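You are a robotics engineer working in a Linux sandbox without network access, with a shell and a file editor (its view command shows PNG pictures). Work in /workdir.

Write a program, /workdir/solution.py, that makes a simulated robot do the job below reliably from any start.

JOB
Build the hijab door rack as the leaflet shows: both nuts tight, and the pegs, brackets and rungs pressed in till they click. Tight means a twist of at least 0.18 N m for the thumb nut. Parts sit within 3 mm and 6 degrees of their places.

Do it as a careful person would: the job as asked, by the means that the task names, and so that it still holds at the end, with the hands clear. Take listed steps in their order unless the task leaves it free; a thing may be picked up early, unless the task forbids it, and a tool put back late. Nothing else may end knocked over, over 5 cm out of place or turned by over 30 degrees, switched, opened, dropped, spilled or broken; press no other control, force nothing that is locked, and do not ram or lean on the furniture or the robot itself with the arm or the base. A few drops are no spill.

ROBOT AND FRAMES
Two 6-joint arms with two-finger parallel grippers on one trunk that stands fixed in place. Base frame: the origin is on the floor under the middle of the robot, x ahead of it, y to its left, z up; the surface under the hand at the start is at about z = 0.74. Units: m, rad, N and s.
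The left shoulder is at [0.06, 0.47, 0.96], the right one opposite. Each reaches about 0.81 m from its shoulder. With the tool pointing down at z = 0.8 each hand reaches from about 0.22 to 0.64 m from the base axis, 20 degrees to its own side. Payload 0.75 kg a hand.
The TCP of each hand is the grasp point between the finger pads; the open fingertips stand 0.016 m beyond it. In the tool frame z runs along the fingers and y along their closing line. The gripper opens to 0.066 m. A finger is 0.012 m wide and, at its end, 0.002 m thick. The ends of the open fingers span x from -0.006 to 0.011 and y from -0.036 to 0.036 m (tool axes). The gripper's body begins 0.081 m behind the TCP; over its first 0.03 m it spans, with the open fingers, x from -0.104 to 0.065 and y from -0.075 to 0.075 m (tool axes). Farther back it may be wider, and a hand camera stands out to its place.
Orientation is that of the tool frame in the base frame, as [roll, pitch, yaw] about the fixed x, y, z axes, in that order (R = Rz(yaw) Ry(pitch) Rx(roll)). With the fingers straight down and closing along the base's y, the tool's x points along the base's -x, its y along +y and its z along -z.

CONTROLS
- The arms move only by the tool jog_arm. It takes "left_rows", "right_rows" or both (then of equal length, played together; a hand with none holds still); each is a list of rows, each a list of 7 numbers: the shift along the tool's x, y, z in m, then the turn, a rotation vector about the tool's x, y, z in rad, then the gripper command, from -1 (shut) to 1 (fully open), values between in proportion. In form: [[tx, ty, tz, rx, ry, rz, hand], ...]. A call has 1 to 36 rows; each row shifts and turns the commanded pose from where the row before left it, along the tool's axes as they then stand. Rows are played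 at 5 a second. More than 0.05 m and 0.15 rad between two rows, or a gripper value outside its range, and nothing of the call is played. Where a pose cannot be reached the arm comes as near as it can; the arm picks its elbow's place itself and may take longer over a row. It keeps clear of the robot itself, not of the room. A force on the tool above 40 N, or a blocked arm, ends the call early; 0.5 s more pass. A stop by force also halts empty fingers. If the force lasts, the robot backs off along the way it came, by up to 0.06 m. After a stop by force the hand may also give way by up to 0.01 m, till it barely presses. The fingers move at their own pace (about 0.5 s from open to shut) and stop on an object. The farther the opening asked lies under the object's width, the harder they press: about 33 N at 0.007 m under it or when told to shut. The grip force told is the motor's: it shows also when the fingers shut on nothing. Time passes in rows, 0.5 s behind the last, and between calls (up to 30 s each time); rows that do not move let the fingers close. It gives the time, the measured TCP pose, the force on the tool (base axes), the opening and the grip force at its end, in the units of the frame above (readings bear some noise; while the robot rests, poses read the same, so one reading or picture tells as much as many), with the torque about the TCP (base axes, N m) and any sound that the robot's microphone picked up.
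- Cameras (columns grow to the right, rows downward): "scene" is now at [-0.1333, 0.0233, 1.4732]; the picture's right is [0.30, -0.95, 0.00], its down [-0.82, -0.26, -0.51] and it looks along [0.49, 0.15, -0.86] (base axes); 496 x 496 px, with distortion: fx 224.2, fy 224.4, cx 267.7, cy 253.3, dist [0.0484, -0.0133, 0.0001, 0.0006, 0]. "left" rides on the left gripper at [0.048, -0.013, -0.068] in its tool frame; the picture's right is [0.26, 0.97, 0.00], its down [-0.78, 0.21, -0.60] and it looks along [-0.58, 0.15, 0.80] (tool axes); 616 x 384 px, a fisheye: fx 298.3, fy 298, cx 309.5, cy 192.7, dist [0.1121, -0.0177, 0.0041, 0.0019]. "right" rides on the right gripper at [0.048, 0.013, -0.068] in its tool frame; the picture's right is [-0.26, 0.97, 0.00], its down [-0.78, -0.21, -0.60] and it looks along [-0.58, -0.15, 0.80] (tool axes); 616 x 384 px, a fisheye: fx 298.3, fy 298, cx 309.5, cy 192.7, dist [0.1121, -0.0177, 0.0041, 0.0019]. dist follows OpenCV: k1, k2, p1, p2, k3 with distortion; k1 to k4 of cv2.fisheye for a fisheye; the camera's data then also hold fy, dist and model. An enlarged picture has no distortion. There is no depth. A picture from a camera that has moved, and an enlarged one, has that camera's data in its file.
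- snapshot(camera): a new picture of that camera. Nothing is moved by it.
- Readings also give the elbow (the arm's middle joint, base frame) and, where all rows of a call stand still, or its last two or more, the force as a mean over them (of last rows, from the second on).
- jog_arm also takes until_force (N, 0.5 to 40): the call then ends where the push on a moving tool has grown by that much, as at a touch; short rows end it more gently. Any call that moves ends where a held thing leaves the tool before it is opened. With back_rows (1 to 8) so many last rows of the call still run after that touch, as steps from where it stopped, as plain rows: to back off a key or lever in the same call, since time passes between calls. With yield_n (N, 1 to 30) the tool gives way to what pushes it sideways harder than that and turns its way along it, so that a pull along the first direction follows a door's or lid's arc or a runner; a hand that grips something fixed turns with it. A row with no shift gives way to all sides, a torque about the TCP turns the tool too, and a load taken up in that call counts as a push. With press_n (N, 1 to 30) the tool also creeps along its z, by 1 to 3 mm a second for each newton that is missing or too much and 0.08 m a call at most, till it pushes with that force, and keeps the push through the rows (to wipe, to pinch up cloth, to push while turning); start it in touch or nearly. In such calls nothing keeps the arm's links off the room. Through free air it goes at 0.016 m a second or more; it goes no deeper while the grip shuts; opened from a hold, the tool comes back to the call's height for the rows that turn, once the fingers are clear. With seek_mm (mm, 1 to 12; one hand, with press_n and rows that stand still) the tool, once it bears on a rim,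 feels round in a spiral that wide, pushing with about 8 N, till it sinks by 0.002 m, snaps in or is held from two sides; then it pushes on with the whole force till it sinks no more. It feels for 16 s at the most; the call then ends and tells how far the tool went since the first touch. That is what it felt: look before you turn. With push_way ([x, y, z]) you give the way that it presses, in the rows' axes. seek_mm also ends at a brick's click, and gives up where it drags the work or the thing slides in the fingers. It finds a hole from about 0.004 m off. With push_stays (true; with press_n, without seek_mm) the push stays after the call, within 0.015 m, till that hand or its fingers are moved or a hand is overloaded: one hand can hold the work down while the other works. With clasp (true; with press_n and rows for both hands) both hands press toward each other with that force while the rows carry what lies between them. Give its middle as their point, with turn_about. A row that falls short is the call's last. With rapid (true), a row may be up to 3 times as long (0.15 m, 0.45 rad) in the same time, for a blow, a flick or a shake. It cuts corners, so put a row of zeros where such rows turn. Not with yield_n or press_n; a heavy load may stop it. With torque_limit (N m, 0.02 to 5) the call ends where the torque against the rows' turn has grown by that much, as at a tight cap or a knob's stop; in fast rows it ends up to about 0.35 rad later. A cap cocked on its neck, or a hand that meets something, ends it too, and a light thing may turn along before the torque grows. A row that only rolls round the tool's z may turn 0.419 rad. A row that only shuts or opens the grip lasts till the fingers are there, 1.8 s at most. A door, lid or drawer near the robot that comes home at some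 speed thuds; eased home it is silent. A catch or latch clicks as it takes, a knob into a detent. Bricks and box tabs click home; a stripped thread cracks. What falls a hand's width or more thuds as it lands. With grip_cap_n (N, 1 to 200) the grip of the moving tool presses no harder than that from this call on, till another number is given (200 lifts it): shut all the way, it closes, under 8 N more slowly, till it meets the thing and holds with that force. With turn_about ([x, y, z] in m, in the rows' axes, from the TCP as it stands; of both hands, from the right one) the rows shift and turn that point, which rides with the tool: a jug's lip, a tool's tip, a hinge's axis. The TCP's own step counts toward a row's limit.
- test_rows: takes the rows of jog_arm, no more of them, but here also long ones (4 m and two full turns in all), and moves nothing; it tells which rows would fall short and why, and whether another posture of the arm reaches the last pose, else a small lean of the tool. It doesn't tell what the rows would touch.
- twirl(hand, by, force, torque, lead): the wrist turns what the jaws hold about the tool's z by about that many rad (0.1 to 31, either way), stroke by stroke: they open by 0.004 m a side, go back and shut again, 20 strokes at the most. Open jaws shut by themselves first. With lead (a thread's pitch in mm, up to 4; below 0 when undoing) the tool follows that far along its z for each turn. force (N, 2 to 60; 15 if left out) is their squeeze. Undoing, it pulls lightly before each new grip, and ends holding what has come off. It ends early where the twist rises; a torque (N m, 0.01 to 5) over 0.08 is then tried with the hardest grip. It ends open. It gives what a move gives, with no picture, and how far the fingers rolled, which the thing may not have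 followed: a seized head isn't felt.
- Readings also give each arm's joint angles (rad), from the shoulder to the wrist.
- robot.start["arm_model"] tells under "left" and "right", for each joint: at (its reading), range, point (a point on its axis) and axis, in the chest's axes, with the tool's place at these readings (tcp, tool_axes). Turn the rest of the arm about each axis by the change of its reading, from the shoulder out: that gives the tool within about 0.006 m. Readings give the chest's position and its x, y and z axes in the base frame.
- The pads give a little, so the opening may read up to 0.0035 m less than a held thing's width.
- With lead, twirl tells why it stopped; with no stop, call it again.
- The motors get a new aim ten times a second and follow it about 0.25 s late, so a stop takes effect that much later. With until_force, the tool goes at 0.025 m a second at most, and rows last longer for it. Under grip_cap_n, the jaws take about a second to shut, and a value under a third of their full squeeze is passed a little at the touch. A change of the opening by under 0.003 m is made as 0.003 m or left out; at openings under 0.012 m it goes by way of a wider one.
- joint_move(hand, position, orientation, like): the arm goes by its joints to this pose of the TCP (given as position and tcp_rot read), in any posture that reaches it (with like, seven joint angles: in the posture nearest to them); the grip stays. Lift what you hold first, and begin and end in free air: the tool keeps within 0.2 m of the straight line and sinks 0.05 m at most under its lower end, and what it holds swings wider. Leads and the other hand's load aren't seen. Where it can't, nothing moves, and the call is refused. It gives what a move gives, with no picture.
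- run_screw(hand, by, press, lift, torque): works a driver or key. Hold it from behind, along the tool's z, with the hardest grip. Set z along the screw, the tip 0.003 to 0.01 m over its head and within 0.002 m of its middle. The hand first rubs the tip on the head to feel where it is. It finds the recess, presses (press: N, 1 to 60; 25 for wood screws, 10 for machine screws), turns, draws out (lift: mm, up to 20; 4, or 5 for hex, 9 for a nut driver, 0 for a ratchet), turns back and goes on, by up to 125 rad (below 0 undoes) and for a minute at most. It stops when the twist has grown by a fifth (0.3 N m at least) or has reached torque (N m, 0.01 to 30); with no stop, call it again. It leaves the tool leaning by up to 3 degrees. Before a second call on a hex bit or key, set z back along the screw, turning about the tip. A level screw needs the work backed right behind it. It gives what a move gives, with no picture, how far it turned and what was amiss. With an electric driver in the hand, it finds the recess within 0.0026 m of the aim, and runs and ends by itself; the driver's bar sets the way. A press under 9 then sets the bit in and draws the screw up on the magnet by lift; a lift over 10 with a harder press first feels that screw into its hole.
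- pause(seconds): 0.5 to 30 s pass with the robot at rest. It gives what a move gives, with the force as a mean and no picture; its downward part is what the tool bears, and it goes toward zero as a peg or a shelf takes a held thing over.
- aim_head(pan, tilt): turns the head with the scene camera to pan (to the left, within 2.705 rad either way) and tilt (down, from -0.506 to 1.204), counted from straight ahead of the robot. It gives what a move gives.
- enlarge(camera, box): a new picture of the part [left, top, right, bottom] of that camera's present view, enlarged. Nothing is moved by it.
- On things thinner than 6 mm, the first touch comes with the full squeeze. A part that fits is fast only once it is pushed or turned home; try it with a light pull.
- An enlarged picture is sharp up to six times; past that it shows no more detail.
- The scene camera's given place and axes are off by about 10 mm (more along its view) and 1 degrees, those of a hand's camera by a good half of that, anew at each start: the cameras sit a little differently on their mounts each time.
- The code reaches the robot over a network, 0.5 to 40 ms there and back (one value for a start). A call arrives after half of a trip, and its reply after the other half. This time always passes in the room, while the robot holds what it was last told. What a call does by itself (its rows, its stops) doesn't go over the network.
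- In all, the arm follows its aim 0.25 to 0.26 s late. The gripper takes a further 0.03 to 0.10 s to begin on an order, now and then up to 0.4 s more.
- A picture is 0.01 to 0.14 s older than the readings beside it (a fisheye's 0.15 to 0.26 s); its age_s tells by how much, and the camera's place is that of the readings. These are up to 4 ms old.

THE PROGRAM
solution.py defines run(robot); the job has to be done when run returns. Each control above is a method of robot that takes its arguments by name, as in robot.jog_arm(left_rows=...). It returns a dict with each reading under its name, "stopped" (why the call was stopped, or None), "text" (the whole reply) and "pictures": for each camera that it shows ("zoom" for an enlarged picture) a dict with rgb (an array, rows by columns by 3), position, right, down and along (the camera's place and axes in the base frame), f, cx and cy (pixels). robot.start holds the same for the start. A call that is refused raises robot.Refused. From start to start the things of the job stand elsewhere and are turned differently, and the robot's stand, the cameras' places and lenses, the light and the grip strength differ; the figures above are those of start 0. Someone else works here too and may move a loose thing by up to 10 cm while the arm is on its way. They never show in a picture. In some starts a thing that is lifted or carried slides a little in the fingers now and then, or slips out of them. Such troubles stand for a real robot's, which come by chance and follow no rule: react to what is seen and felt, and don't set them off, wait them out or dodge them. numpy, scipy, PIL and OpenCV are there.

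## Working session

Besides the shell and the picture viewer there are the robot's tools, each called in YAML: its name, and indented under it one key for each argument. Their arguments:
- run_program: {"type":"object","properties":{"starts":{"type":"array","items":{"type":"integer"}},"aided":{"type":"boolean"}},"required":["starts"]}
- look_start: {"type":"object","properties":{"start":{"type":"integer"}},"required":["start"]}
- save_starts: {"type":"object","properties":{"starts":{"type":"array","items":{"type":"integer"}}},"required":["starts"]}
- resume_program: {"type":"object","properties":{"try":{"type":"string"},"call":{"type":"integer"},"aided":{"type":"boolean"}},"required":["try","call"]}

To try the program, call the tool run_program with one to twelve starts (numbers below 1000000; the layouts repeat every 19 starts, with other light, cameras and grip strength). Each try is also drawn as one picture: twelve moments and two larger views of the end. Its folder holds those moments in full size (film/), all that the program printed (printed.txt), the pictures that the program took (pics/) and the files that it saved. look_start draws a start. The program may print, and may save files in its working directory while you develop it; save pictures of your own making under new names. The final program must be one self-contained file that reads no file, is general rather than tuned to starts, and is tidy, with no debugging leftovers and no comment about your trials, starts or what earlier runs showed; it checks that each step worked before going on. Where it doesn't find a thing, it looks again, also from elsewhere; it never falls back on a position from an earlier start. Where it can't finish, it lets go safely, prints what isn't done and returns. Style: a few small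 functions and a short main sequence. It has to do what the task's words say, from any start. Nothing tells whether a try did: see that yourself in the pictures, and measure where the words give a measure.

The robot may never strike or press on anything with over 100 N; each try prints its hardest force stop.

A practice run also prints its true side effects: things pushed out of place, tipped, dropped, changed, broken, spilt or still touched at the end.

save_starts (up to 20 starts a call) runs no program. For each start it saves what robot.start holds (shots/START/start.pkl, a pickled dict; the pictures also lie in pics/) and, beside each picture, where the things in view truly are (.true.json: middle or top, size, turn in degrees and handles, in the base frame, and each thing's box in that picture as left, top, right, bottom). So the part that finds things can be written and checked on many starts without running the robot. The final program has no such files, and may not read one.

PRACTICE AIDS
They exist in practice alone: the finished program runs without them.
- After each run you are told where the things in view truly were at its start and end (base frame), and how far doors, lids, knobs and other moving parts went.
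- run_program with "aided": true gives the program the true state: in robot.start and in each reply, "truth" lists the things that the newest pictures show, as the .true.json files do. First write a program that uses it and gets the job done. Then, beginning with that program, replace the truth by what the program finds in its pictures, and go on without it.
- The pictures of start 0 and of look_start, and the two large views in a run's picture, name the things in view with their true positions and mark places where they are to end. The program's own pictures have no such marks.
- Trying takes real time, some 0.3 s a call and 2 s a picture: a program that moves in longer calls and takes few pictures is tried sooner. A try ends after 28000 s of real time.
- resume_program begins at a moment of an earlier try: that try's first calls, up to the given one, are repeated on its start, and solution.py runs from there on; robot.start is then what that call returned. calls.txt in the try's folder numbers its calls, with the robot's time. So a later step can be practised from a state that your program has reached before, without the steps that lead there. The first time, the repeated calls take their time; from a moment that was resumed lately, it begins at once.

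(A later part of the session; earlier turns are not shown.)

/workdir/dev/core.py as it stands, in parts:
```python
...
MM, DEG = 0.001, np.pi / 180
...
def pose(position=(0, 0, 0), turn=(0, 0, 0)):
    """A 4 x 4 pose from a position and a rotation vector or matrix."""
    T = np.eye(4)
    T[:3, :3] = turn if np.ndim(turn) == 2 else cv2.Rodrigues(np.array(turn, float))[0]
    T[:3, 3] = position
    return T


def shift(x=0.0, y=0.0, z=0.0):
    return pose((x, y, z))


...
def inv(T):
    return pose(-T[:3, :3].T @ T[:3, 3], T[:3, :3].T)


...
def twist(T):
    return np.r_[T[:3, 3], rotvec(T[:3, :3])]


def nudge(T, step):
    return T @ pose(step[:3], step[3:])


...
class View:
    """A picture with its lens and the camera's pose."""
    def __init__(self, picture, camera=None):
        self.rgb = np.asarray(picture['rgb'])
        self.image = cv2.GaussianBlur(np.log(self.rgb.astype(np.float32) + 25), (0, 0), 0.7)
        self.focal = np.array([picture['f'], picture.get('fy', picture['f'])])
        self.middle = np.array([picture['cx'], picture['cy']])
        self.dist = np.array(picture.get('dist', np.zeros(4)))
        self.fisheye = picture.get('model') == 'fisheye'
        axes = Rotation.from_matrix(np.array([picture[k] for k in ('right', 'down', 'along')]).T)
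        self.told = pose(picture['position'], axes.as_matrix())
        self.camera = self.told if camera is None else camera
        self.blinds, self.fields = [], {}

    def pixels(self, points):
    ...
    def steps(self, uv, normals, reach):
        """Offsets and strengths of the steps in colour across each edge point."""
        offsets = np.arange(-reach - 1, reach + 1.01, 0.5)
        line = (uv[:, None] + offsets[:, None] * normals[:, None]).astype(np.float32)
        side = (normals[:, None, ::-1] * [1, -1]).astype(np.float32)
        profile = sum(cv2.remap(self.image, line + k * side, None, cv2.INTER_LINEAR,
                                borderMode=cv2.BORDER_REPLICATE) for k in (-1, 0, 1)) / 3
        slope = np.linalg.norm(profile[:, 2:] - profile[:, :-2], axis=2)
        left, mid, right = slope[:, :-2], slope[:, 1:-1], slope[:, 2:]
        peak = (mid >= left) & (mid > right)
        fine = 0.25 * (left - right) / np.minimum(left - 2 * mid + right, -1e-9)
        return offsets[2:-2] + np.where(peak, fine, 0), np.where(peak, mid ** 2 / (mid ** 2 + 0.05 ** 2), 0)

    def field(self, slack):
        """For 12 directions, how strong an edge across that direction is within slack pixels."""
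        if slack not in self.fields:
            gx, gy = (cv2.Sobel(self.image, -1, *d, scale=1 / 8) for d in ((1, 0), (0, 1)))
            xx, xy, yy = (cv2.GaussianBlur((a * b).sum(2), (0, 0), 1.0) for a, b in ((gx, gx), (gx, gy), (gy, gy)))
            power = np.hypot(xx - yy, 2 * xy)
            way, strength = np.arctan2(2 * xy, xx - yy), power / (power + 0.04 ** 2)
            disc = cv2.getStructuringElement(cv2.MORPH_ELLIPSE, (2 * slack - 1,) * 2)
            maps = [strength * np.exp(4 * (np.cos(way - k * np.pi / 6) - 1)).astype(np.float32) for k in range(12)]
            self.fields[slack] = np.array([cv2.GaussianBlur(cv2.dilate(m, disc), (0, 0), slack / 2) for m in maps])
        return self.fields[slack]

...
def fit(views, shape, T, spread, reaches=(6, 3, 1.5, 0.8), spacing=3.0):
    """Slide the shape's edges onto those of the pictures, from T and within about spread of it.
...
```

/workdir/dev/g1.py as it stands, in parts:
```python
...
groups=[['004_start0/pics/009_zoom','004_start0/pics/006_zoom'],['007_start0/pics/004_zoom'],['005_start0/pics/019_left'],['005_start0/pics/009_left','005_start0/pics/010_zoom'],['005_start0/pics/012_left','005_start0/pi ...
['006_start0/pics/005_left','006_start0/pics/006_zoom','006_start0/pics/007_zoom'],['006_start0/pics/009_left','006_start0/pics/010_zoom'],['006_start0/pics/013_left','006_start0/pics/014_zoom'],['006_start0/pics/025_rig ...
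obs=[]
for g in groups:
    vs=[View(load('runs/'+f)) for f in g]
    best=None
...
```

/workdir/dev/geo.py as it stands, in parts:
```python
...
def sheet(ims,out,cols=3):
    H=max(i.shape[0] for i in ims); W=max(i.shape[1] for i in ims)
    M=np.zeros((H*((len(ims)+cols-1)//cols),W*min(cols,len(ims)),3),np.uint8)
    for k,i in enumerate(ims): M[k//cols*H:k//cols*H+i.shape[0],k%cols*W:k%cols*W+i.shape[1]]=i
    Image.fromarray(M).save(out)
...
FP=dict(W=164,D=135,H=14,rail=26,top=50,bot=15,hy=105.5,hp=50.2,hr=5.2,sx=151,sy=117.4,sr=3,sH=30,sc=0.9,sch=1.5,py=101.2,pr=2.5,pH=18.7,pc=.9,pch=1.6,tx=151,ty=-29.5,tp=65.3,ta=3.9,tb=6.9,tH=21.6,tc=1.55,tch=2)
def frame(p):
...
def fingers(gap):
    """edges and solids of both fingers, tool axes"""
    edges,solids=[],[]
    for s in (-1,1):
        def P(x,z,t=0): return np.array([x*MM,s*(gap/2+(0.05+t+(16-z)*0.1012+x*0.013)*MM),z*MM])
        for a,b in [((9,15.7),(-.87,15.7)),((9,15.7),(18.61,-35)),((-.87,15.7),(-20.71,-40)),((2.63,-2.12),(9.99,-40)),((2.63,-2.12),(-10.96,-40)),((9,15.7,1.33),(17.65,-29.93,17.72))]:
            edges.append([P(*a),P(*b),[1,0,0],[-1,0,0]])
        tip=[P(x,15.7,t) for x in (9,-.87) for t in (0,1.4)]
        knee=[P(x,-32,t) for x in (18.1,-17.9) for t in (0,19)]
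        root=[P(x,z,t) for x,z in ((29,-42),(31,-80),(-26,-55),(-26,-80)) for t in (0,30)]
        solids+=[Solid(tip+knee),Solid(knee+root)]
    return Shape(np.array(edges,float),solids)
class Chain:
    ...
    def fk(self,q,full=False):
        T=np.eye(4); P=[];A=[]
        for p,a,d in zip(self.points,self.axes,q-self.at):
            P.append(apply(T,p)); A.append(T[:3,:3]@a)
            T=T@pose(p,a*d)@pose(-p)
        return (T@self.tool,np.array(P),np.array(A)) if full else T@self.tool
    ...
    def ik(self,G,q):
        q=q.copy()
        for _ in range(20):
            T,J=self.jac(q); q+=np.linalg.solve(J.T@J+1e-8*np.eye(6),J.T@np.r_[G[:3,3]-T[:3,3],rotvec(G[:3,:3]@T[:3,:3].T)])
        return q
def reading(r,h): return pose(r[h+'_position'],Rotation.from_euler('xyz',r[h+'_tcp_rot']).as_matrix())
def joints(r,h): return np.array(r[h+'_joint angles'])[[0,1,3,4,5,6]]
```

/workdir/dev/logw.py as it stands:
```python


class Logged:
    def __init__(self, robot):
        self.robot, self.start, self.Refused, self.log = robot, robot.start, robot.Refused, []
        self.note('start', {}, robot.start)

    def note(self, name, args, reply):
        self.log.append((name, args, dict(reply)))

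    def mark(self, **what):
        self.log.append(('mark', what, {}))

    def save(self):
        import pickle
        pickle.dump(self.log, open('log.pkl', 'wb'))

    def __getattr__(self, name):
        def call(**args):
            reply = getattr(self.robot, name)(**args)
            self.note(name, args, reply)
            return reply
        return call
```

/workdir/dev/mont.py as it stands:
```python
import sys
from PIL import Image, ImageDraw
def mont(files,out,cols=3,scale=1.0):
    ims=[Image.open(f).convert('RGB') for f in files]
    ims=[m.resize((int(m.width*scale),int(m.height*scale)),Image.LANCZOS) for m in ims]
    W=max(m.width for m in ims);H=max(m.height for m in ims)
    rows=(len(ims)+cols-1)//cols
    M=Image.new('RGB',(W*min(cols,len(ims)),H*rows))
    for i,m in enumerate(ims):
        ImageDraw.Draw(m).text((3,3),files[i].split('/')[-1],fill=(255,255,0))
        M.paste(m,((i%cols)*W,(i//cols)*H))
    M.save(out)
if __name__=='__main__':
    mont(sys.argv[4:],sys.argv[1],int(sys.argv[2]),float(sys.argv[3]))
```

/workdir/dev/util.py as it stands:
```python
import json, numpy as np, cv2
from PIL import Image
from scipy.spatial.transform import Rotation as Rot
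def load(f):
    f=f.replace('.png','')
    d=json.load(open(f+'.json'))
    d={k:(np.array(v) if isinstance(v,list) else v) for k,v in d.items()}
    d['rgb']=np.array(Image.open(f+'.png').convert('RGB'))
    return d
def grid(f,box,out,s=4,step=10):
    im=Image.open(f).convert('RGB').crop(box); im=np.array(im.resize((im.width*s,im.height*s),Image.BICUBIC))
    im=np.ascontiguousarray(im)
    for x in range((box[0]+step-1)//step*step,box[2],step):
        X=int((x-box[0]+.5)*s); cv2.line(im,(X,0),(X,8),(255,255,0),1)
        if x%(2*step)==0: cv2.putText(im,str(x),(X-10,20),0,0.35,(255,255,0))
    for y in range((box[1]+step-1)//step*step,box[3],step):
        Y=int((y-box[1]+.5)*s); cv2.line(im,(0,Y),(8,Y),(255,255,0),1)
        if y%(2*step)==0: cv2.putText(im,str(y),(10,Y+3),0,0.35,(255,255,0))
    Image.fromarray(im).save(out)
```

View /workdir/pics/m.png

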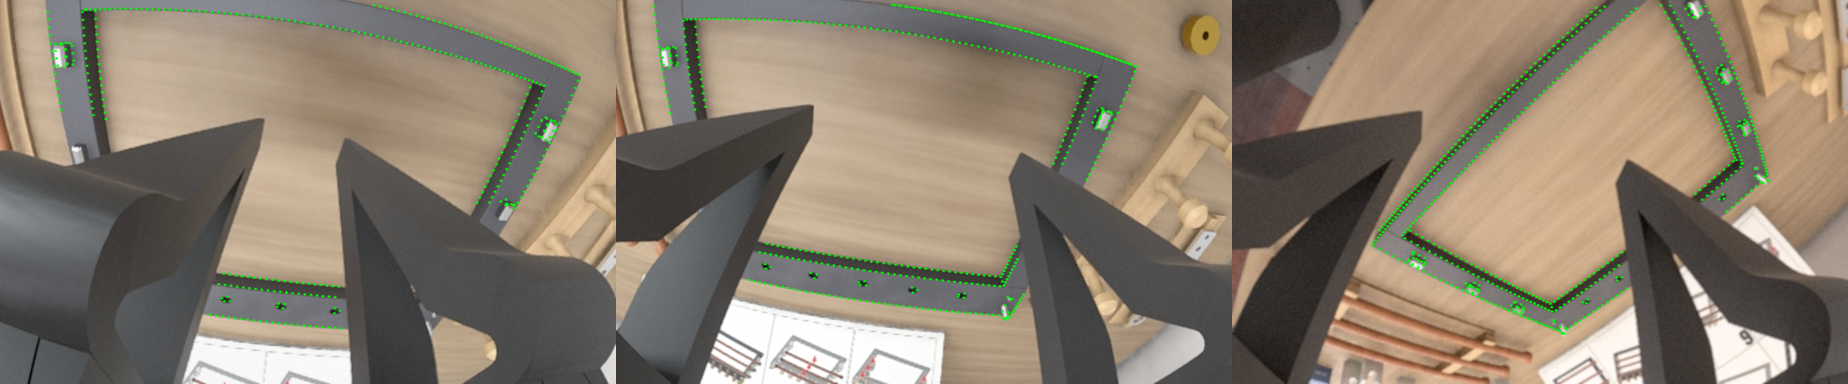

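```bash
cd /workdir; python3 - <<'EOF'
s=open('dev/core.py').read()
s=s.replace("self.image = cv2.GaussianBlur(np.log(self.rgb.astype(np.float32) + 25), (0, 0), 0.7)","self.image = cv2.GaussianBlur(self.rgb.astype(np.float32), (0, 0), 0.6)")
s=s.replace("""        return offsets[2:-2] + np.where(peak, fine, 0), np.where(peak, mid ** 2 / (mid ** 2 + 0.05 ** 2), 0)""",
"""        faint = 0.05 * (profile[:, 2:-2].mean(2) + 25)
        return offsets[2:-2] + np.where(peak, fine, 0), np.where(peak, mid ** 2 / (mid ** 2 + faint ** 2), 0)""")
s=s.replace("cv2.Sobel(self.image, -1","cv2.Sobel(np.log(self.image + 25), -1")
open('dev/core.py','w').write(s)
EOF
python3 dev/g4.py | tail -11; python3 - <<'EOF'
import pickle,re
par,_=pickle.load(open('/workdir/dev/g4.pkl','rb')); g=type('g',(),{k:round(float(v),2) for k,v in par.items()})
s=open('/workdir/dev/geo.py').read()
a=s.index("        def P(x,z,t=0): return np.array([x*MM"); b=s.index("            edges.append([P(*a)")
s=s[:a]+f"""        def P(x,z,t=0): return np.array([x*MM,s*(gap/2+({g.y0}+t+(16-z)*{g.k/50:.4f}+x*{g.kx/20:.4f})*MM),z*MM])
        for a,b in [(({g.xn},{g.zt}),({g.xf},{g.zt})),(({g.xn},{g.zt}),({g.xn2},-35)),(({g.xf},{g.zt}),({g.xf2},-40)),(({g.xa},{g.za}),({g.ca},-40)),(({g.xa},{g.za}),({g.cb},-40)),(({g.xn},{g.zt},{g.t1}),({g.xn+(g.xn2-g.xn)*.9:.2f},{g.zt+(-35-g.zt)*.9:.2f},{g.t2}))]:
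"""+s[b:]
open('/workdir/dev/geo.py','w').write(s)
EOF
python3 dev/g5.py | tail -1;  sed -i "s/,\['006_start0\/pics\/009_left','006_start0\/pics\/010_zoom'\]//; s/^\['006_start0\/pics\/005_left','006_start0\/pics\/006_zoom','006_start0\/pics\/007_zoom'\],//; /^sheet/d" dev/g1.py; sed -i "s/vs=\[View(load('runs\/'+f)) for f in g\]/vs=[View(load('runs\/'+f)) for f in g]/" dev/g1.py; python3 dev/g1.py | tail -1
```

```text
0.2878371282239795 {'xn': 8.99, 'xf': -0.9, 'zt': 15.81, 'xn2': 18.56, 'xf2': -20.77, 'xa': 2.65, 'za': -1.93, 'ca': 9.89, 'cb': -10.98, 'y0': 0.0, 't1': 1.52, 't2': 17.91, 'k': 5.12, 'kx': 0.32}
[-0.39 -0.59  0.73  0.14 -0.1   0.06] [3.37 2.43 4.34 0.34 0.27 0.28]
[ 0.13  0.23 -0.33  0.01  0.09  0.17] [4.15 2.39 5.19 0.4  0.2  0.32]
[[ 2.14 -4.07  0.2   0.7  -0.47 -0.35]
 [ 2.12 -4.07  0.37  0.64 -0.4  -0.38]
 [ 3.72  1.73 -3.71  0.34  0.19  0.48]
 [ 3.7   1.73 -3.53  0.35  0.2   0.46]
 [-0.73 -6.34  0.06  0.42 -0.26  0.11]
 [-0.72 -6.36  0.2   0.37 -0.31  0.07]
 [-0.09  2.06 -4.   -0.05  0.35 -0.26]
 [-0.05  2.1  -3.92 -0.01  0.34 -0.21]]
rms 0.332 inl 0.76 D=135.70(0.05) H=13.02(0.04) rail=26.06(0.03) top=50.30(0.06) bot=14.90(0.03) hy=105.78(0.08) hp=50.36(0.05) hr=4.58(0.05) sx=151.34(0.10) sy=119.26(0.16) sH=27.59(0.25) py=103.12(0.20) pH=14.30(0.27) tx=150.96(0.06) ty=-30.27(0.06) tp=65.47(0.06) ta=3.69(0.05) tb=6.54(0.05) tH=19.61(0.10) tc=0.04(0.06) tch=2.82(0.88)
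rms 0.434 inl 0.66 D=134.76(0.12) H=14.31(0.04) rail=26.12(0.04) top=49.59(0.06) bot=14.47(0.13) hy=105.08(0.11) hp=50.25(0.03) hr=5.16(0.02) sx=150.64(0.04) sy=117.71(0.13) sr=2.63(0.03) sH=29.17(0.11) sc=-0.20(0.05) sch=2.13(0.76) py=101.68(0.14) pr=1.36(0.07) pH=16.69(0.18) pc=-0.06(0.08) pch=0.34(0.64) tx=151.23(0.03) ty=-29.59(0.11) tp=65.23(0.09) ta=3.85(0.01) tb=6.91(0.02) tH=21.45(0.05) tc=1.55(0.02) tch=1.91(0.03)
```

```bash
cd /workdir; cat > dev/g6.py <<'EOF'
import sys,time,pickle; sys.path.insert(0,'dev')
from geo import *
from scipy.optimize import least_squares
np.set_printoptions(linewidth=200,suppress=True,precision=2)
out,par=pickle.load(open('dev/g5.pkl','rb'))
U=np.array([MM]*3+[DEG]*3)
def grav(ch,q):
    T,P,A=ch.fk(q,True)
    com=[(P[1]+P[2])/2,(P[2]+P[4])/2,(P[4]+T[:3,3])/2]; m=[.8,.8,1.0]; first=[1,2,4]
    return np.array([sum(A[j]@np.cross(c-P[j],[0,0,-9.81*mm]) for c,mm,f in zip(com,m,first) if j<=f) for j in range(6)])
for run,(D,F,am,cp,mount) in out.items():
    ch=Chain({'arm_model':am,'chest position':cp},'left')
    e=np.array([twist(inv(d['read'])@ch.fk(d['q'])) for d in D])/U; print(run,'fk-read',e.mean(0),e.std(0))
    for d in D:
        d['true']=F@inv(d['T']); d['qr']=ch.ik(d['read'],d['q']); d['qt']=ch.ik(d['true'],d['q']); d['qc']=ch.ik(d['cmd'],d['q']); d['g']=grav(ch,d['qr'])
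    if run.endswith('t0'):
      for d in D[3:24]: print('q',d['q'],'cmd-read',(d['qc']-d['qr'])/DEG,'true-read',(d['qt']-d['qr'])/DEG,'g',d['g'][1:5])
    for name,use in (('offs',[]),('offs+grav',['g']),('offs+grav+play',['g','p']),('offs+grav+play+scale',['g','p','s']),('all+mount',['g','p','s','m']),('all+mount+harm',['g','p','s','m','h'])):
        def res(x):
            r=[]
            for d in D:
                q=d['qr']+x[6:12]
                if 'g' in use: q=q+x[12:18]*d['g']
                if 'p' in use: q=q+x[18:24]*np.tanh((d['qc']-d['qr'])/.003)
                if 's' in use: q=q+x[24:30]*d['qr']
                if 'h' in use: q=q+x[36:42]*np.sin(d['qr'])+x[42:48]*np.cos(d['qr'])
                T=pose(x[:3],[0,0,x[5]])@ch.fk(q)
                if 'm' in use: T=nudge(T,x[30:36])
                r.append(twist(inv(d['true'])@T)/[MM,MM,MM,.3*DEG,.3*DEG,.3*DEG])
            return np.r_[np.ravel(r),x[:6]/.002,x[6:]/.1]
        s=least_squares(res,np.zeros(48)); r=s.fun[:6*len(D)].reshape(-1,6)*[1,1,1,.3,.3,.3]
        print(name,'rms',r.std(0))
        if name in ('offs+grav+play','all+mount+harm'): print((s.x/DEG).reshape(-1,6)[1:],s.x[:3]/MM,s.x[30:33]/MM)
EOF
python3 dev/g6.py
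```

```text
008_start0 fk-read [-0.07 -0.    0.2  -0.01 -0.    0.  ] [0.3  0.26 0.35 0.05 0.06 0.05]
q [ 0.64  0.49  1.62 -0.    1.06  0.64] cmd-read [ 0.23 -0.71  0.02  0.18 -0.79 -0.05] true-read [-1.22 -0.27  0.37  3.2  -0.08 -5.49] g [ 7.68  3.52  0.   -0.03]
q [ 0.52  0.73  0.88 -0.    1.55  0.53] cmd-read [-0.38 -0.53 -1.05  0.22  0.19 -0.7 ] true-read [-1.33 -0.32  0.33  3.11  0.16 -5.32] g [ 9.37  4.09  0.   -0.02]
q [ 0.41 -0.02  2.19 -0.13  0.71  0.21] cmd-read [-0.07 -1.44 -0.51  0.06  0.67 -0.39] true-read [-1.54 -0.24  0.3   3.44 -0.13 -5.92] g [4.83 3.65 0.07 0.24]
q [0.77 0.22 1.64 0.12 1.18 0.73] cmd-read [ 0.16 -0.28 -1.29  0.22  0.32  0.4 ] true-read [-1.08 -0.36  0.12  2.95  0.35 -5.05] g [ 6.72  4.06 -0.11  0.1 ]
q [0.29 0.67 1.   0.01 1.5  1.69] cmd-read [ 0.05 -0.16 -1.71 -0.3   0.37  0.55] true-read [-1.31  0.02 -0.05  2.85  0.42 -5.34] g [ 9.1   4.08 -0.01 -0.03]
q [0.67 0.62 0.95 0.   1.61 0.68] cmd-read [ 0.07 -0.35 -1.16 -0.1   0.01 -0.24] true-read [-1.13  0.21 -0.64  2.9   0.75 -4.94] g [ 8.9   4.08 -0.   -0.04]
q [0.35 0.78 0.83 0.4  1.56 1.59] cmd-read [-0.11 -0.53 -0.59  0.17 -0.13  0.43] true-read [-1.11 -0.45  0.69  2.74  0.08 -5.27] g [ 9.55  4.1  -0.38 -0.02]
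q [0.35 0.78 0.83 0.41 1.55 1.59] cmd-read [ 0.09 -0.56 -0.45 -0.04  0.11  0.68] true-read [-1.14 -0.31  0.43  2.73  0.27 -5.13] g [ 9.56  4.1  -0.39 -0.02]
q [0.35 0.78 0.84 0.4  1.55 1.61] cmd-read [-0.05 -0.82 -1.2   0.38  0.06 -0.45] true-read [-1.13 -0.43  0.66  2.76  0.1  -5.18] g [ 9.56  4.09 -0.38 -0.04]
q [0.68 0.84 0.75 0.   1.58 0.69] cmd-read [ 0.11 -1.17  0.03  0.09 -0.34 -0.26] true-read [-1.12  0.13 -0.4   2.97  0.56 -4.84] g [ 9.77  4.09  0.   -0.03]
q [ 0.32  0.61  1.03  0.13  1.55 -0.59] cmd-read [-0.24 -1.39 -1.71  0.16  0.3  -0.5 ] true-read [-1.47  0.12 -0.16  3.25  0.44 -5.47] g [ 8.83  4.07 -0.13 -0.04]
q [0.23 0.22 1.65 0.1  1.24 0.18] cmd-read [-0.36 -1.38 -0.21  0.09  0.04  0.45] true-read [-1.81  0.25 -0.33  3.35  0.55 -6.03] g [ 6.63  3.98 -0.09  0.03]
q [ 0.49  0.57  1.36  0.    1.23 -0.6 ] cmd-read [ 0.16 -0.46 -0.61  0.02 -0.23 -0.39] true-read [-1.46  0.12 -0.27  3.45  0.46 -5.74] g [ 8.41  3.83  0.   -0.02]
q [ 0.87  0.37  1.68 -0.25  1.28  0.95] cmd-read [ 0.41 -1.03 -0.53 -0.18  0.27  0.71] true-read [-1.01 -0.34  0.18  2.83  0.19 -4.9 ] g [ 7.01  3.5   0.21 -0.19]
q [0.32 0.29 1.66 0.13 1.12 1.58] cmd-read [ 0.25 -1.43 -0.84 -0.04 -0.38  0.87] true-read [-1.4   0.15 -0.17  2.94  0.73 -5.69] g [ 7.01  3.91 -0.11  0.07]
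q [0.32 0.28 1.65 0.14 1.11 1.58] cmd-read [ 0.41 -0.78 -0.72 -0.23 -0.1   0.77] true-read [-1.44  0.37 -0.67  2.94  1.01 -5.31] g [ 6.98  3.95 -0.11  0.09]
q [0.32 0.28 1.66 0.13 1.12 1.59] cmd-read [ 0.04 -0.81 -1.02  0.07 -0.48 -0.12] true-read [-1.56  0.24 -0.47  3.14  0.87 -5.6 ] g [ 6.97  3.93 -0.11  0.08]
q [0.58 0.35 1.75 0.01 1.04 0.59] cmd-read [ 0.48 -0.25 -0.3  -0.23  0.2  -0.01] true-read [-1.31 -0.24  0.29  3.18 -0.03 -5.55] g [ 6.98  3.54 -0.   -0.01]
q [ 0.7   0.58  1.38 -0.54  1.18  0.32] cmd-read [ 0.11 -0.48 -0.7  -0.42 -0.34 -0.05] true-read [-1.36 -0.28  0.2   3.16 -0.13 -5.27] g [ 8.49  3.87  0.43 -0.04]
q [0.38 0.17 2.04 0.01 0.84 0.37] cmd-read [ 0.14 -1.41  0.39 -0.14 -0.4   0.4 ] true-read [-1.58 -0.09  0.27  3.41 -0.12 -5.97] g [ 5.76  3.38 -0.    0.08]
q [ 0.31  0.55  1.18  0.01  1.44 -0.44] cmd-read [-0.36 -0.19 -1.47 -0.34  0.42 -0.18] true-read [-1.59  0.28 -0.42  3.33  0.55 -5.72] g [ 8.51  4.05 -0.01 -0.02]
offs rms [0.73 0.79 0.76 0.21 0.15 0.11]
offs+grav rms [0.71 0.79 0.76 0.2  0.15 0.11]
offs+grav+play rms [0.71 0.76 0.73 0.2  0.14 0.11]
[[-0.96  0.28 -0.48  3.04  0.41 -5.  ]
 [-0.    0.   -0.03  0.25  0.42  0.  ]
 [ 0.03 -0.07 -0.    0.07  0.02 -0.  ]
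 [ 0.    0.    0.    0.    0.    0.  ]
 [ 0.    0.    0.    0.    0.    0.  ]
 [ 0.    0.    0.    0.    0.    0.  ]
 [ 0.    0.    0.    0.    0.    0.  ]] [-0.94  3.13  0.76] [0. 0. 0.]
offs+grav+play+scale rms [0.61 0.64 0.69 0.18 0.14 0.13]
all+mount rms [0.62 0.57 0.66 0.13 0.13 0.15]
all+mount+harm rms [0.63 0.54 0.62 0.13 0.13 0.14]
[[-1.37 -0.98 -1.8   3.22  1.99 -2.35]
 [-0.    0.44 -0.33 -0.29  0.89  0.  ]
 [ 0.02 -0.05 -0.01  0.01 -0.02 -0.03]
 [ 0.14 -1.6   1.41  1.48 -0.53 -0.45]
 [-0.01  0.02  0.04  0.12 -0.25  2.35]
 [ 0.39 -0.78 -0.03 -1.86  0.12  0.51]
 [ 0.11 -1.28  0.89 -0.18 -1.24 -0.36]] [-0.57  2.31 -0.86] [-0.2  0.4  0.7]
008_start10 fk-read [-0.01 -0.04  0.1  -0.01 -0.01  0.01] [0.31 0.25 0.35 0.05 0.07 0.07]
offs rms [0.52 0.88 0.49 0.24 0.12 0.09]
offs+grav rms [0.52 0.86 0.49 0.24 0.11 0.09]
offs+grav+play rms [0.51 0.83 0.49 0.24 0.12 0.09]
[[-0.99  0.2   0.32  2.65 -0.13  1.94]
 [-0.    0.01 -0.09  0.08  0.11 -0.  ]
 [-0.01  0.01  0.02  0.07  0.    0.  ]
 [ 0.    0.    0.    0.    0.    0.  ]
 [ 0.    0.    0.    0.    0.    0.  ]
 [ 0.    0.    0.    0.    0.    0.  ]
 [ 0.    0.    0.    0.    0.    0.  ]] [-1.19  1.28  2.58] [0. 0. 0.]
offs+grav+play+scale rms [0.42 0.63 0.44 0.21 0.12 0.11]
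all+mount rms [0.41 0.64 0.44 0.18 0.11 0.13]
all+mount+harm rms [0.42 0.63 0.41 0.17 0.11 0.12]
[[-1.82 -1.01 -1.05  2.66  1.03  1.04]
 [ 0.    0.33 -0.25 -0.51  0.26  0.  ]
 [-0.01  0.01 -0.   -0.02 -0.   -0.01]
 [ 1.2  -1.15  1.2   0.67 -0.88 -0.27]
 [-0.01  0.   -0.02 -0.01 -0.25 -1.04]
 [-0.63 -0.51 -0.09 -0.9   0.92  0.31]
 [ 0.51 -0.87  0.8   0.08 -0.99 -0.24]] [-0.48  0.62 -0.37] [-0.14  0.08 -0.36]
```

```bash
cd /workdir; (cat dev/core.py dev/logw.py; sed -n '/^class Chain/,$p' dev/geo.py; cat <<'EOF'
DOWN=pose(turn=np.diag([-1.,1,-1]))
def run(robot):
    robot=Logged(robot); r=robot.start; ch=Chain(r,'left')
    def step(q):
        nonlocal cmd
        T=ch.fk(q); r=robot.jog_arm(left_rows=[[*map(float,twist(inv(cmd)@T)),1]]); cmd=T
        robot.mark(qc=q.copy(),qr=ch.ik(reading(r,'left'),q),qj=joints(r,'left'),f=r['left_contact_force'],t=r['left_ft_torque'],time=r['time_s'])
    p=[.5,.25,.86]
    r=robot.joint_move(hand='left',position=p,orientation=[np.pi,0,np.pi]); cmd=shift(*p)@DOWN
    q=ch.ik(cmd,joints(r,'left')); s=np.array([1,1,1,1,1,1])
    for d in [0]*2+[2]+[0]*3+[.1]*10+[-.1]*30+[0]*4+[.3]*10+[-3]+[0]*3+[-.05]*12+[.5]*6+[-.5]*6:
        q=q+s*d*DEG; step(q)
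    T=cmd
    r=robot.joint_move(hand='left',position=list(T[:3,3]),orientation=list(Rotation.from_matrix(T[:3,:3]).as_euler('xyz'))); print(r['time_s'])
    step(q); step(q)
    robot.save()
EOF
) > solution.py
```

```text
(no output)
```

run_program:
  starts: [10]

```text
start 10: the program crashed; ended at 46 s after 62 calls; force stops 0; side effects: none; picture: runs/009_start10/film.png
truly, at the start (base frame, m): rack frame middle [0.49, 0.227, 0.755], turned -92.0 degrees; hanging plate middle [0.524, 0.551, 0.755], turned -97.0 degrees; hanging plate middle [0.622, 0.54, 0.755], turned -97.0 degrees; rung bracket middle [0.358, -0.183, 0.761], turned -90.0 degrees; rung bracket middle [0.43, -0.183, 0.761], turned -96.0 degrees; rung bracket middle [0.445, -0.143, 0.761], turned -86.0 degrees; rung bracket middle [0.52, -0.191, 0.761], turned -93.0 degrees; rung bracket middle [0.665, -0.127, 0.761], turned -76.0 degrees; rung bracket middle [0.64, -0.172, 0.761], turned -89.0 degrees; rung middle [0.447, -0.008, 0.759], turned 0.0 degrees; rung middle [0.447, -0.056, 0.759], turned 0.0 degrees; rung middle [0.447, -0.104, 0.759], turned 0.0 degrees; scarf peg middle [0.293, 0.461, 0.773], turned 83.0 degrees; scarf peg middle [0.347, 0.455, 0.773], turned 83.0 degrees; scarf peg middle [0.4, 0.448, 0.773], turned 83.0 degrees; scarf peg middle [0.454, 0.442, 0.773], turned 83.0 degrees
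truly, at the end (base frame, m): rack frame middle [0.49, 0.227, 0.755], turned -92.0 degrees; hanging plate middle [0.524, 0.551, 0.755], turned -97.0 degrees; hanging plate middle [0.622, 0.54, 0.755], turned -97.0 degrees; rung bracket middle [0.358, -0.183, 0.761], turned -90.0 degrees; rung bracket middle [0.43, -0.183, 0.761], turned -96.0 degrees; rung bracket middle [0.445, -0.143, 0.761], turned -86.0 degrees; rung bracket middle [0.52, -0.191, 0.761], turned -93.0 degrees; rung bracket middle [0.665, -0.127, 0.761], turned -76.0 degrees; rung bracket middle [0.64, -0.172, 0.761], turned -89.0 degrees; rung middle [0.447, -0.008, 0.759], turned 0.0 degrees; rung middle [0.447, -0.056, 0.759], turned 0.0 degrees; rung middle [0.447, -0.104, 0.759], turned 0.0 degrees; scarf peg middle [0.293, 0.461, 0.773], turned 83.0 degrees; scarf peg middle [0.347, 0.455, 0.773], turned 83.0 degrees; scarf peg middle [0.4, 0.448, 0.773], turned 83.0 degrees; scarf peg middle [0.454, 0.442, 0.773], turned 83.0 degrees
Traceback (most recent call last):
  File "solution.py", line 349, in run
    q=q+s*d*DEG; step(q)
                 ~~~~^^^
  File "solution.py", line 343, in step
    T=ch.fk(q); r=robot.jog_arm(left_rows=[[*map(float,twist(inv(cmd)@T)),1]]); cmd=T
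                  ~~~~~~~~~~~~~^^^^^^^^^^^^^^^^^^^^^^^^^^^^^^^^^^^^^^^^^^^^^^^
  File "solution.py", line 314, in call
    reply = getattr(self.robot, name)(**args)
Refused: row 1 steps farther than a row can; nothing moved
```

```bash
cd /workdir; python3 -c "import matplotlib" ; cat > dev/plot.py <<'EOF'
import numpy as np, cv2
from PIL import Image
def panel(series,title='',W=600,H=300):
    im=np.full((H,W,3),255,np.uint8); xs=np.concatenate([s[0] for s in series]); ys=np.concatenate([s[1] for s in series])
    x0,x1,y0,y1=xs.min(),xs.max()+1e-9,ys.min(),ys.max()+1e-9
    f=lambda x,y:(int(40+(x-x0)/(x1-x0)*(W-50)),int(H-20-(y-y0)/(y1-y0)*(H-40)))
    for t in np.linspace(0,1,6):
        y=y0+t*(y1-y0); cv2.line(im,f(x0,y),f(x1,y),(225,225,225)); cv2.putText(im,f'{y:.2f}',(0,f(x0,y)[1]),0,.35,(0,0,0))
        x=x0+t*(x1-x0); cv2.putText(im,f'{x:.2f}',(f(x,y0)[0]-15,H-4),0,.35,(0,0,0))
    for k,(x,y) in enumerate(series):
        c=[(200,0,0),(0,0,200),(0,150,0),(200,120,0),(150,0,150),(0,150,150)][k%6]; P=[f(a,b) for a,b in zip(x,y)]
        for a,b in zip(P,P[1:]): cv2.line(im,a,b,c,1,cv2.LINE_AA)
        for a in P: cv2.circle(im,a,2,c,-1)
    cv2.putText(im,title,(50,12),0,.45,(0,0,0)); return im
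EOF
python3 - <<'EOF'
import sys,pickle; sys.path.insert(0,'dev')
from geo import *; from plot import panel
L=[a for n,a,r in pickle.load(open('runs/009_start10/log.pkl','rb')) if n=='mark']
qc=np.array([a['qc'] for a in L])/DEG; qr=np.array([a['qr'] for a in L])/DEG; t=np.arange(len(L))
print(qc[0],L[-3]['time'])
sheet([panel([(t,qc[:,j]-qc[0,j]),(t,qr[:,j]-qc[0,j]),(t,qc[:,j]-qr[:,j])],f'joint {j}: cmd red, read blue, lag green') for j in range(6)],'pics/m.png')
EOF
```

```text
Traceback (most recent call last):
  File "<string>", line 1, in <module>
    import matplotlib
ModuleNotFoundError: No module named 'matplotlib'
Traceback (most recent call last):
  File "<stdin>", line 3, in <module>
FileNotFoundError: [Errno 2] No such file or directory: 'runs/009_start10/log.pkl'
```

View /workdir/pics/m.png

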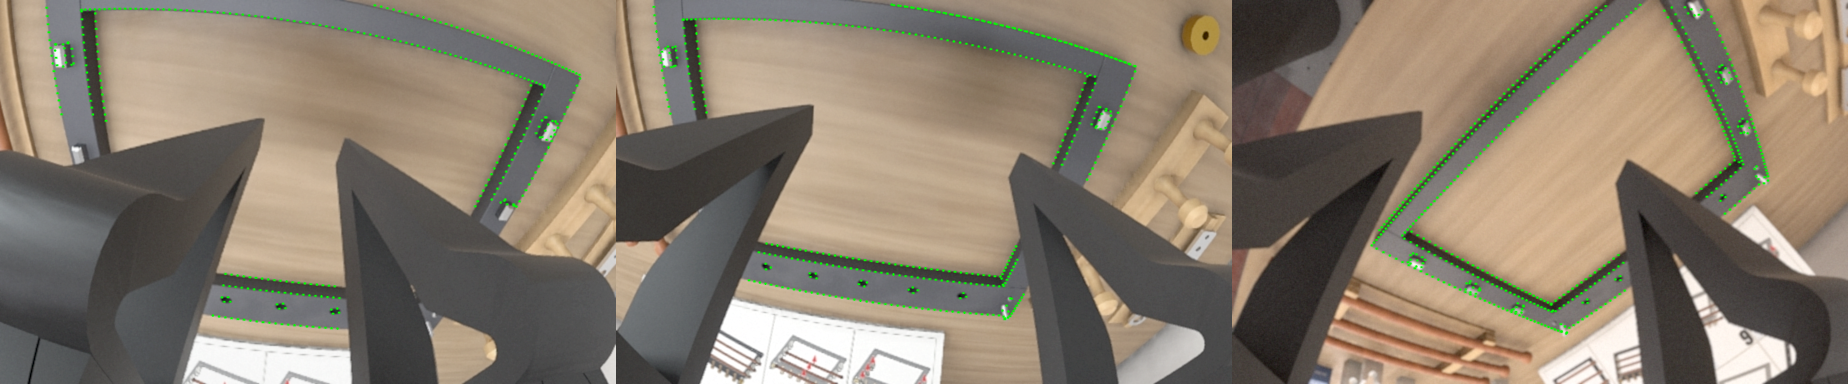

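```bash
cd /workdir; sed -i 's/+\[-3\]+/+[-2]+/' solution.py
```

```text
(no output)
```

run_program:
  starts: [10]

```text
start 10: the program ran to its end; ended at 68 s after 92 calls; force stops 0; side effects: none; picture: runs/010_start10/film.png
truly, at the start (base frame, m): rack frame middle [0.49, 0.227, 0.755], turned -92.0 degrees; hanging plate middle [0.524, 0.551, 0.755], turned -97.0 degrees; hanging plate middle [0.622, 0.54, 0.755], turned -97.0 degrees; rung bracket middle [0.358, -0.183, 0.761], turned -90.0 degrees; rung bracket middle [0.43, -0.183, 0.761], turned -96.0 degrees; rung bracket middle [0.445, -0.143, 0.761], turned -86.0 degrees; rung bracket middle [0.52, -0.191, 0.761], turned -93.0 degrees; rung bracket middle [0.665, -0.127, 0.761], turned -76.0 degrees; rung bracket middle [0.64, -0.172, 0.761], turned -89.0 degrees; rung middle [0.447, -0.008, 0.759], turned 0.0 degrees; rung middle [0.447, -0.056, 0.759], turned 0.0 degrees; rung middle [0.447, -0.104, 0.759], turned 0.0 degrees; scarf peg middle [0.293, 0.461, 0.773], turned 83.0 degrees; scarf peg middle [0.347, 0.455, 0.773], turned 83.0 degrees; scarf peg middle [0.4, 0.448, 0.773], turned 83.0 degrees; scarf peg middle [0.454, 0.442, 0.773], turned 83.0 degrees
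truly, at the end (base frame, m): rack frame middle [0.49, 0.227, 0.755], turned -92.0 degrees; hanging plate middle [0.524, 0.551, 0.755], turned -97.0 degrees; hanging plate middle [0.622, 0.54, 0.755], turned -97.0 degrees; rung bracket middle [0.358, -0.183, 0.761], turned -90.0 degrees; rung bracket middle [0.43, -0.183, 0.761], turned -96.0 degrees; rung bracket middle [0.445, -0.143, 0.761], turned -86.0 degrees; rung bracket middle [0.52, -0.191, 0.761], turned -93.0 degrees; rung bracket middle [0.665, -0.127, 0.761], turned -76.0 degrees; rung bracket middle [0.64, -0.172, 0.761], turned -89.0 degrees; rung middle [0.447, -0.008, 0.759], turned 0.0 degrees; rung middle [0.447, -0.056, 0.759], turned 0.0 degrees; rung middle [0.447, -0.104, 0.759], turned 0.0 degrees; scarf peg middle [0.293, 0.461, 0.773], turned 83.0 degrees; scarf peg middle [0.347, 0.455, 0.773], turned 83.0 degrees; scarf peg middle [0.4, 0.448, 0.773], turned 83.0 degrees; scarf peg middle [0.454, 0.442, 0.773], turned 83.0 degrees
66.6
```

```bash
cd /workdir; python3 - <<'EOF'
import sys,pickle; sys.path.insert(0,'dev')
from geo import *; from plot import panel
L=[a for n,a,r in pickle.load(open('runs/010_start10/log.pkl','rb')) if n=='mark']
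qc=np.array([a['qc'] for a in L])/DEG; qr=np.array([a['qr'] for a in L])/DEG; t=np.arange(len(L))
print(qc[0],L[-3]['time'])
sheet([panel([(t,qc[:,j]-qc[0,j]),(t,qr[:,j]-qc[0,j]),(t,qc[:,j]-qr[:,j])],f'joint {j}: cmd red, read blue, lag green') for j in range(6)],'pics/m.png')
EOF
```

```text
[2.65522178e+01 3.36197549e+01 7.93178042e+01 2.33659655e-02
 6.70982369e+01 2.65004355e+01] 65.9
```

View /workdir/pics/m.png

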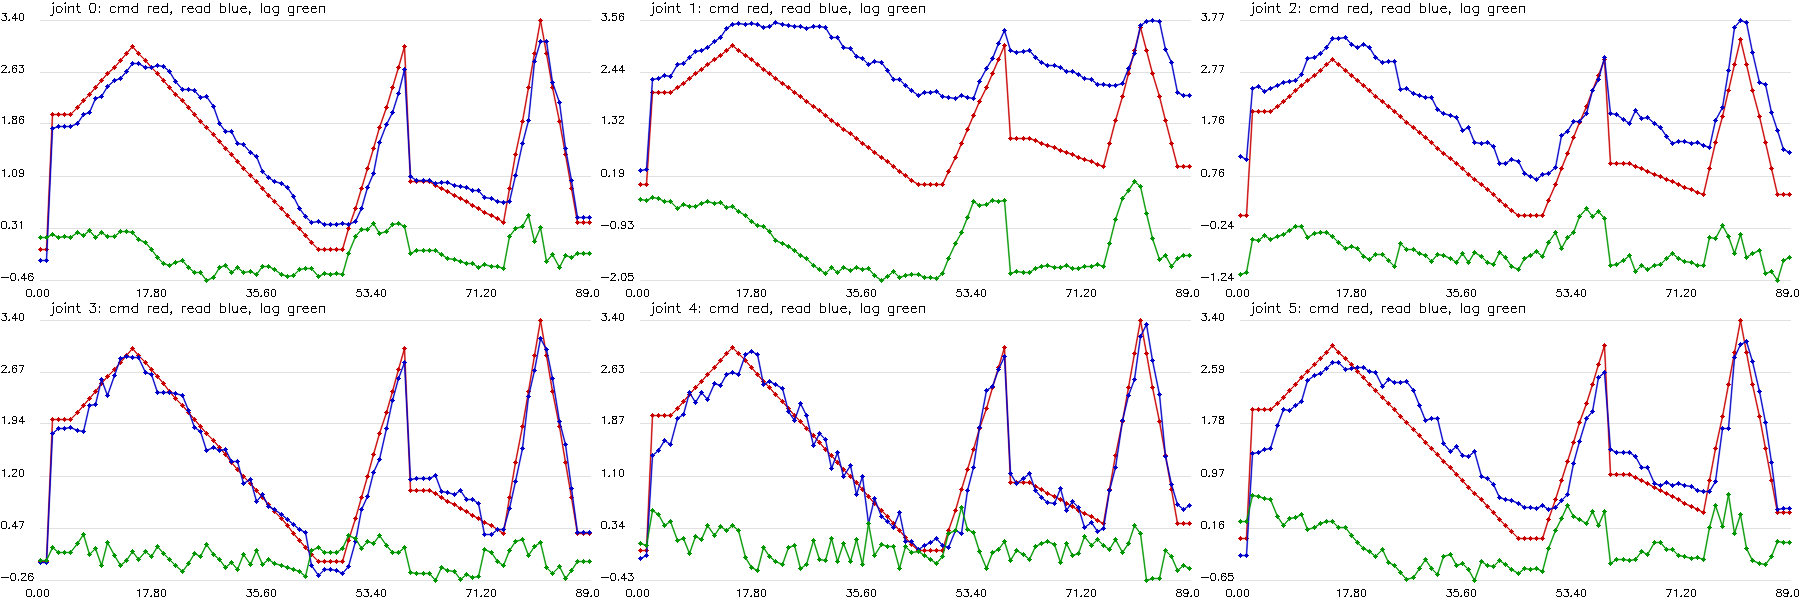

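```bash
cd /workdir; cat >> dev/geo.py <<'EOF'
from scipy.optimize import least_squares
def backp(v,uv,z,guess=(.4,.2)):
    return least_squares(lambda p:v.pixels(np.array([p[0],p[1],z]))-uv,guess).x
EOF
python3 - <<'EOF'
import sys,pickle; sys.path.insert(0,'dev')
from geo import *
F=pose((.501,.216,.74),(0,0,-87*DEG)); S=frame(FP)
v=View(load('runs/007_start0/pics/004_zoom')); T,m,n=fit([v],S,F,(.02,.02,.02,.05,.05,.05),reaches=(24,12,6,3,1.5,.8))
v.camera=F@inv(T)@v.camera
for n,uv in (('corner',(26,189)),('edge',(495,325)),('left edge',(172,0))): print(n,backp(v,uv,.74))
print('nuts',backp(v,(140,183),.748),backp(v,(198,191),.748))
for z in (.78,.8,.833): print('platform edge',z,backp(v,(495,338),z),backp(v,(100,232),z))
# second view of the platform's edge from the hand camera
p=load('runs/007_start0/pics/012_left'); w=View(p)
for z in (.78,.8,.833): print('platform edge',z,backp(w,(176,60),z),backp(w,(180,130),z))
print('table edge',backp(w,(252,60),.74),backp(w,(245,130),.74))
p=load('runs/004_start0/pics/006_zoom'); w=View(p); w.camera=F@inv(fit([w],S,F,(.02,.02,.02,.05,.05,.05),reaches=(24,12,6,3,1.5,.8))[0])@w.camera
print('leaflet foot',backp(w,(152/1.6,582/1.6),.74),backp(w,(698/1.6,635/1.6),.74))
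for z in (.9,.95,1.): print('top',z,backp(w,(168/1.6,181/1.6),z),backp(w,(751/1.6,220/1.6),z))
EOF
```

```text
corner [0.25146424 0.67951765]
edge [ 0.24788382 -0.03931558]
left edge [0.7340045  0.69593639]
nuts [0.30765731 0.51281117] [0.32008403 0.4210662 ]
platform edge 0.78 [ 0.21287896 -0.03881504] [0.20137869 0.50196975]
platform edge 0.8 [ 0.20381259 -0.03725966] [0.1926196  0.48907566]
platform edge 0.833 [ 0.18885308 -0.03469329] [0.1781671  0.46780041]
platform edge 0.78 [0.17034271 0.08435466] [ 0.18195818 -0.01721398]
platform edge 0.8 [0.17795145 0.09018775] [ 0.18896756 -0.00613998]
platform edge 0.833 [0.19050586 0.09981236] [0.20053304 0.0121321 ]
table edge [0.26476086 0.09484366] [ 0.27285084 -0.01495275]
leaflet foot [0.69487023 0.32890074] [ 0.71610196 -0.0930778 ]
top 0.9 [1.03608231 0.40022721] [ 1.05979568 -0.10296017]
top 0.95 [0.94452045 0.36920115] [ 0.96635671 -0.09415456]
top 1.0 [0.8529586  0.33817509] [ 0.87291773 -0.08534895]
```

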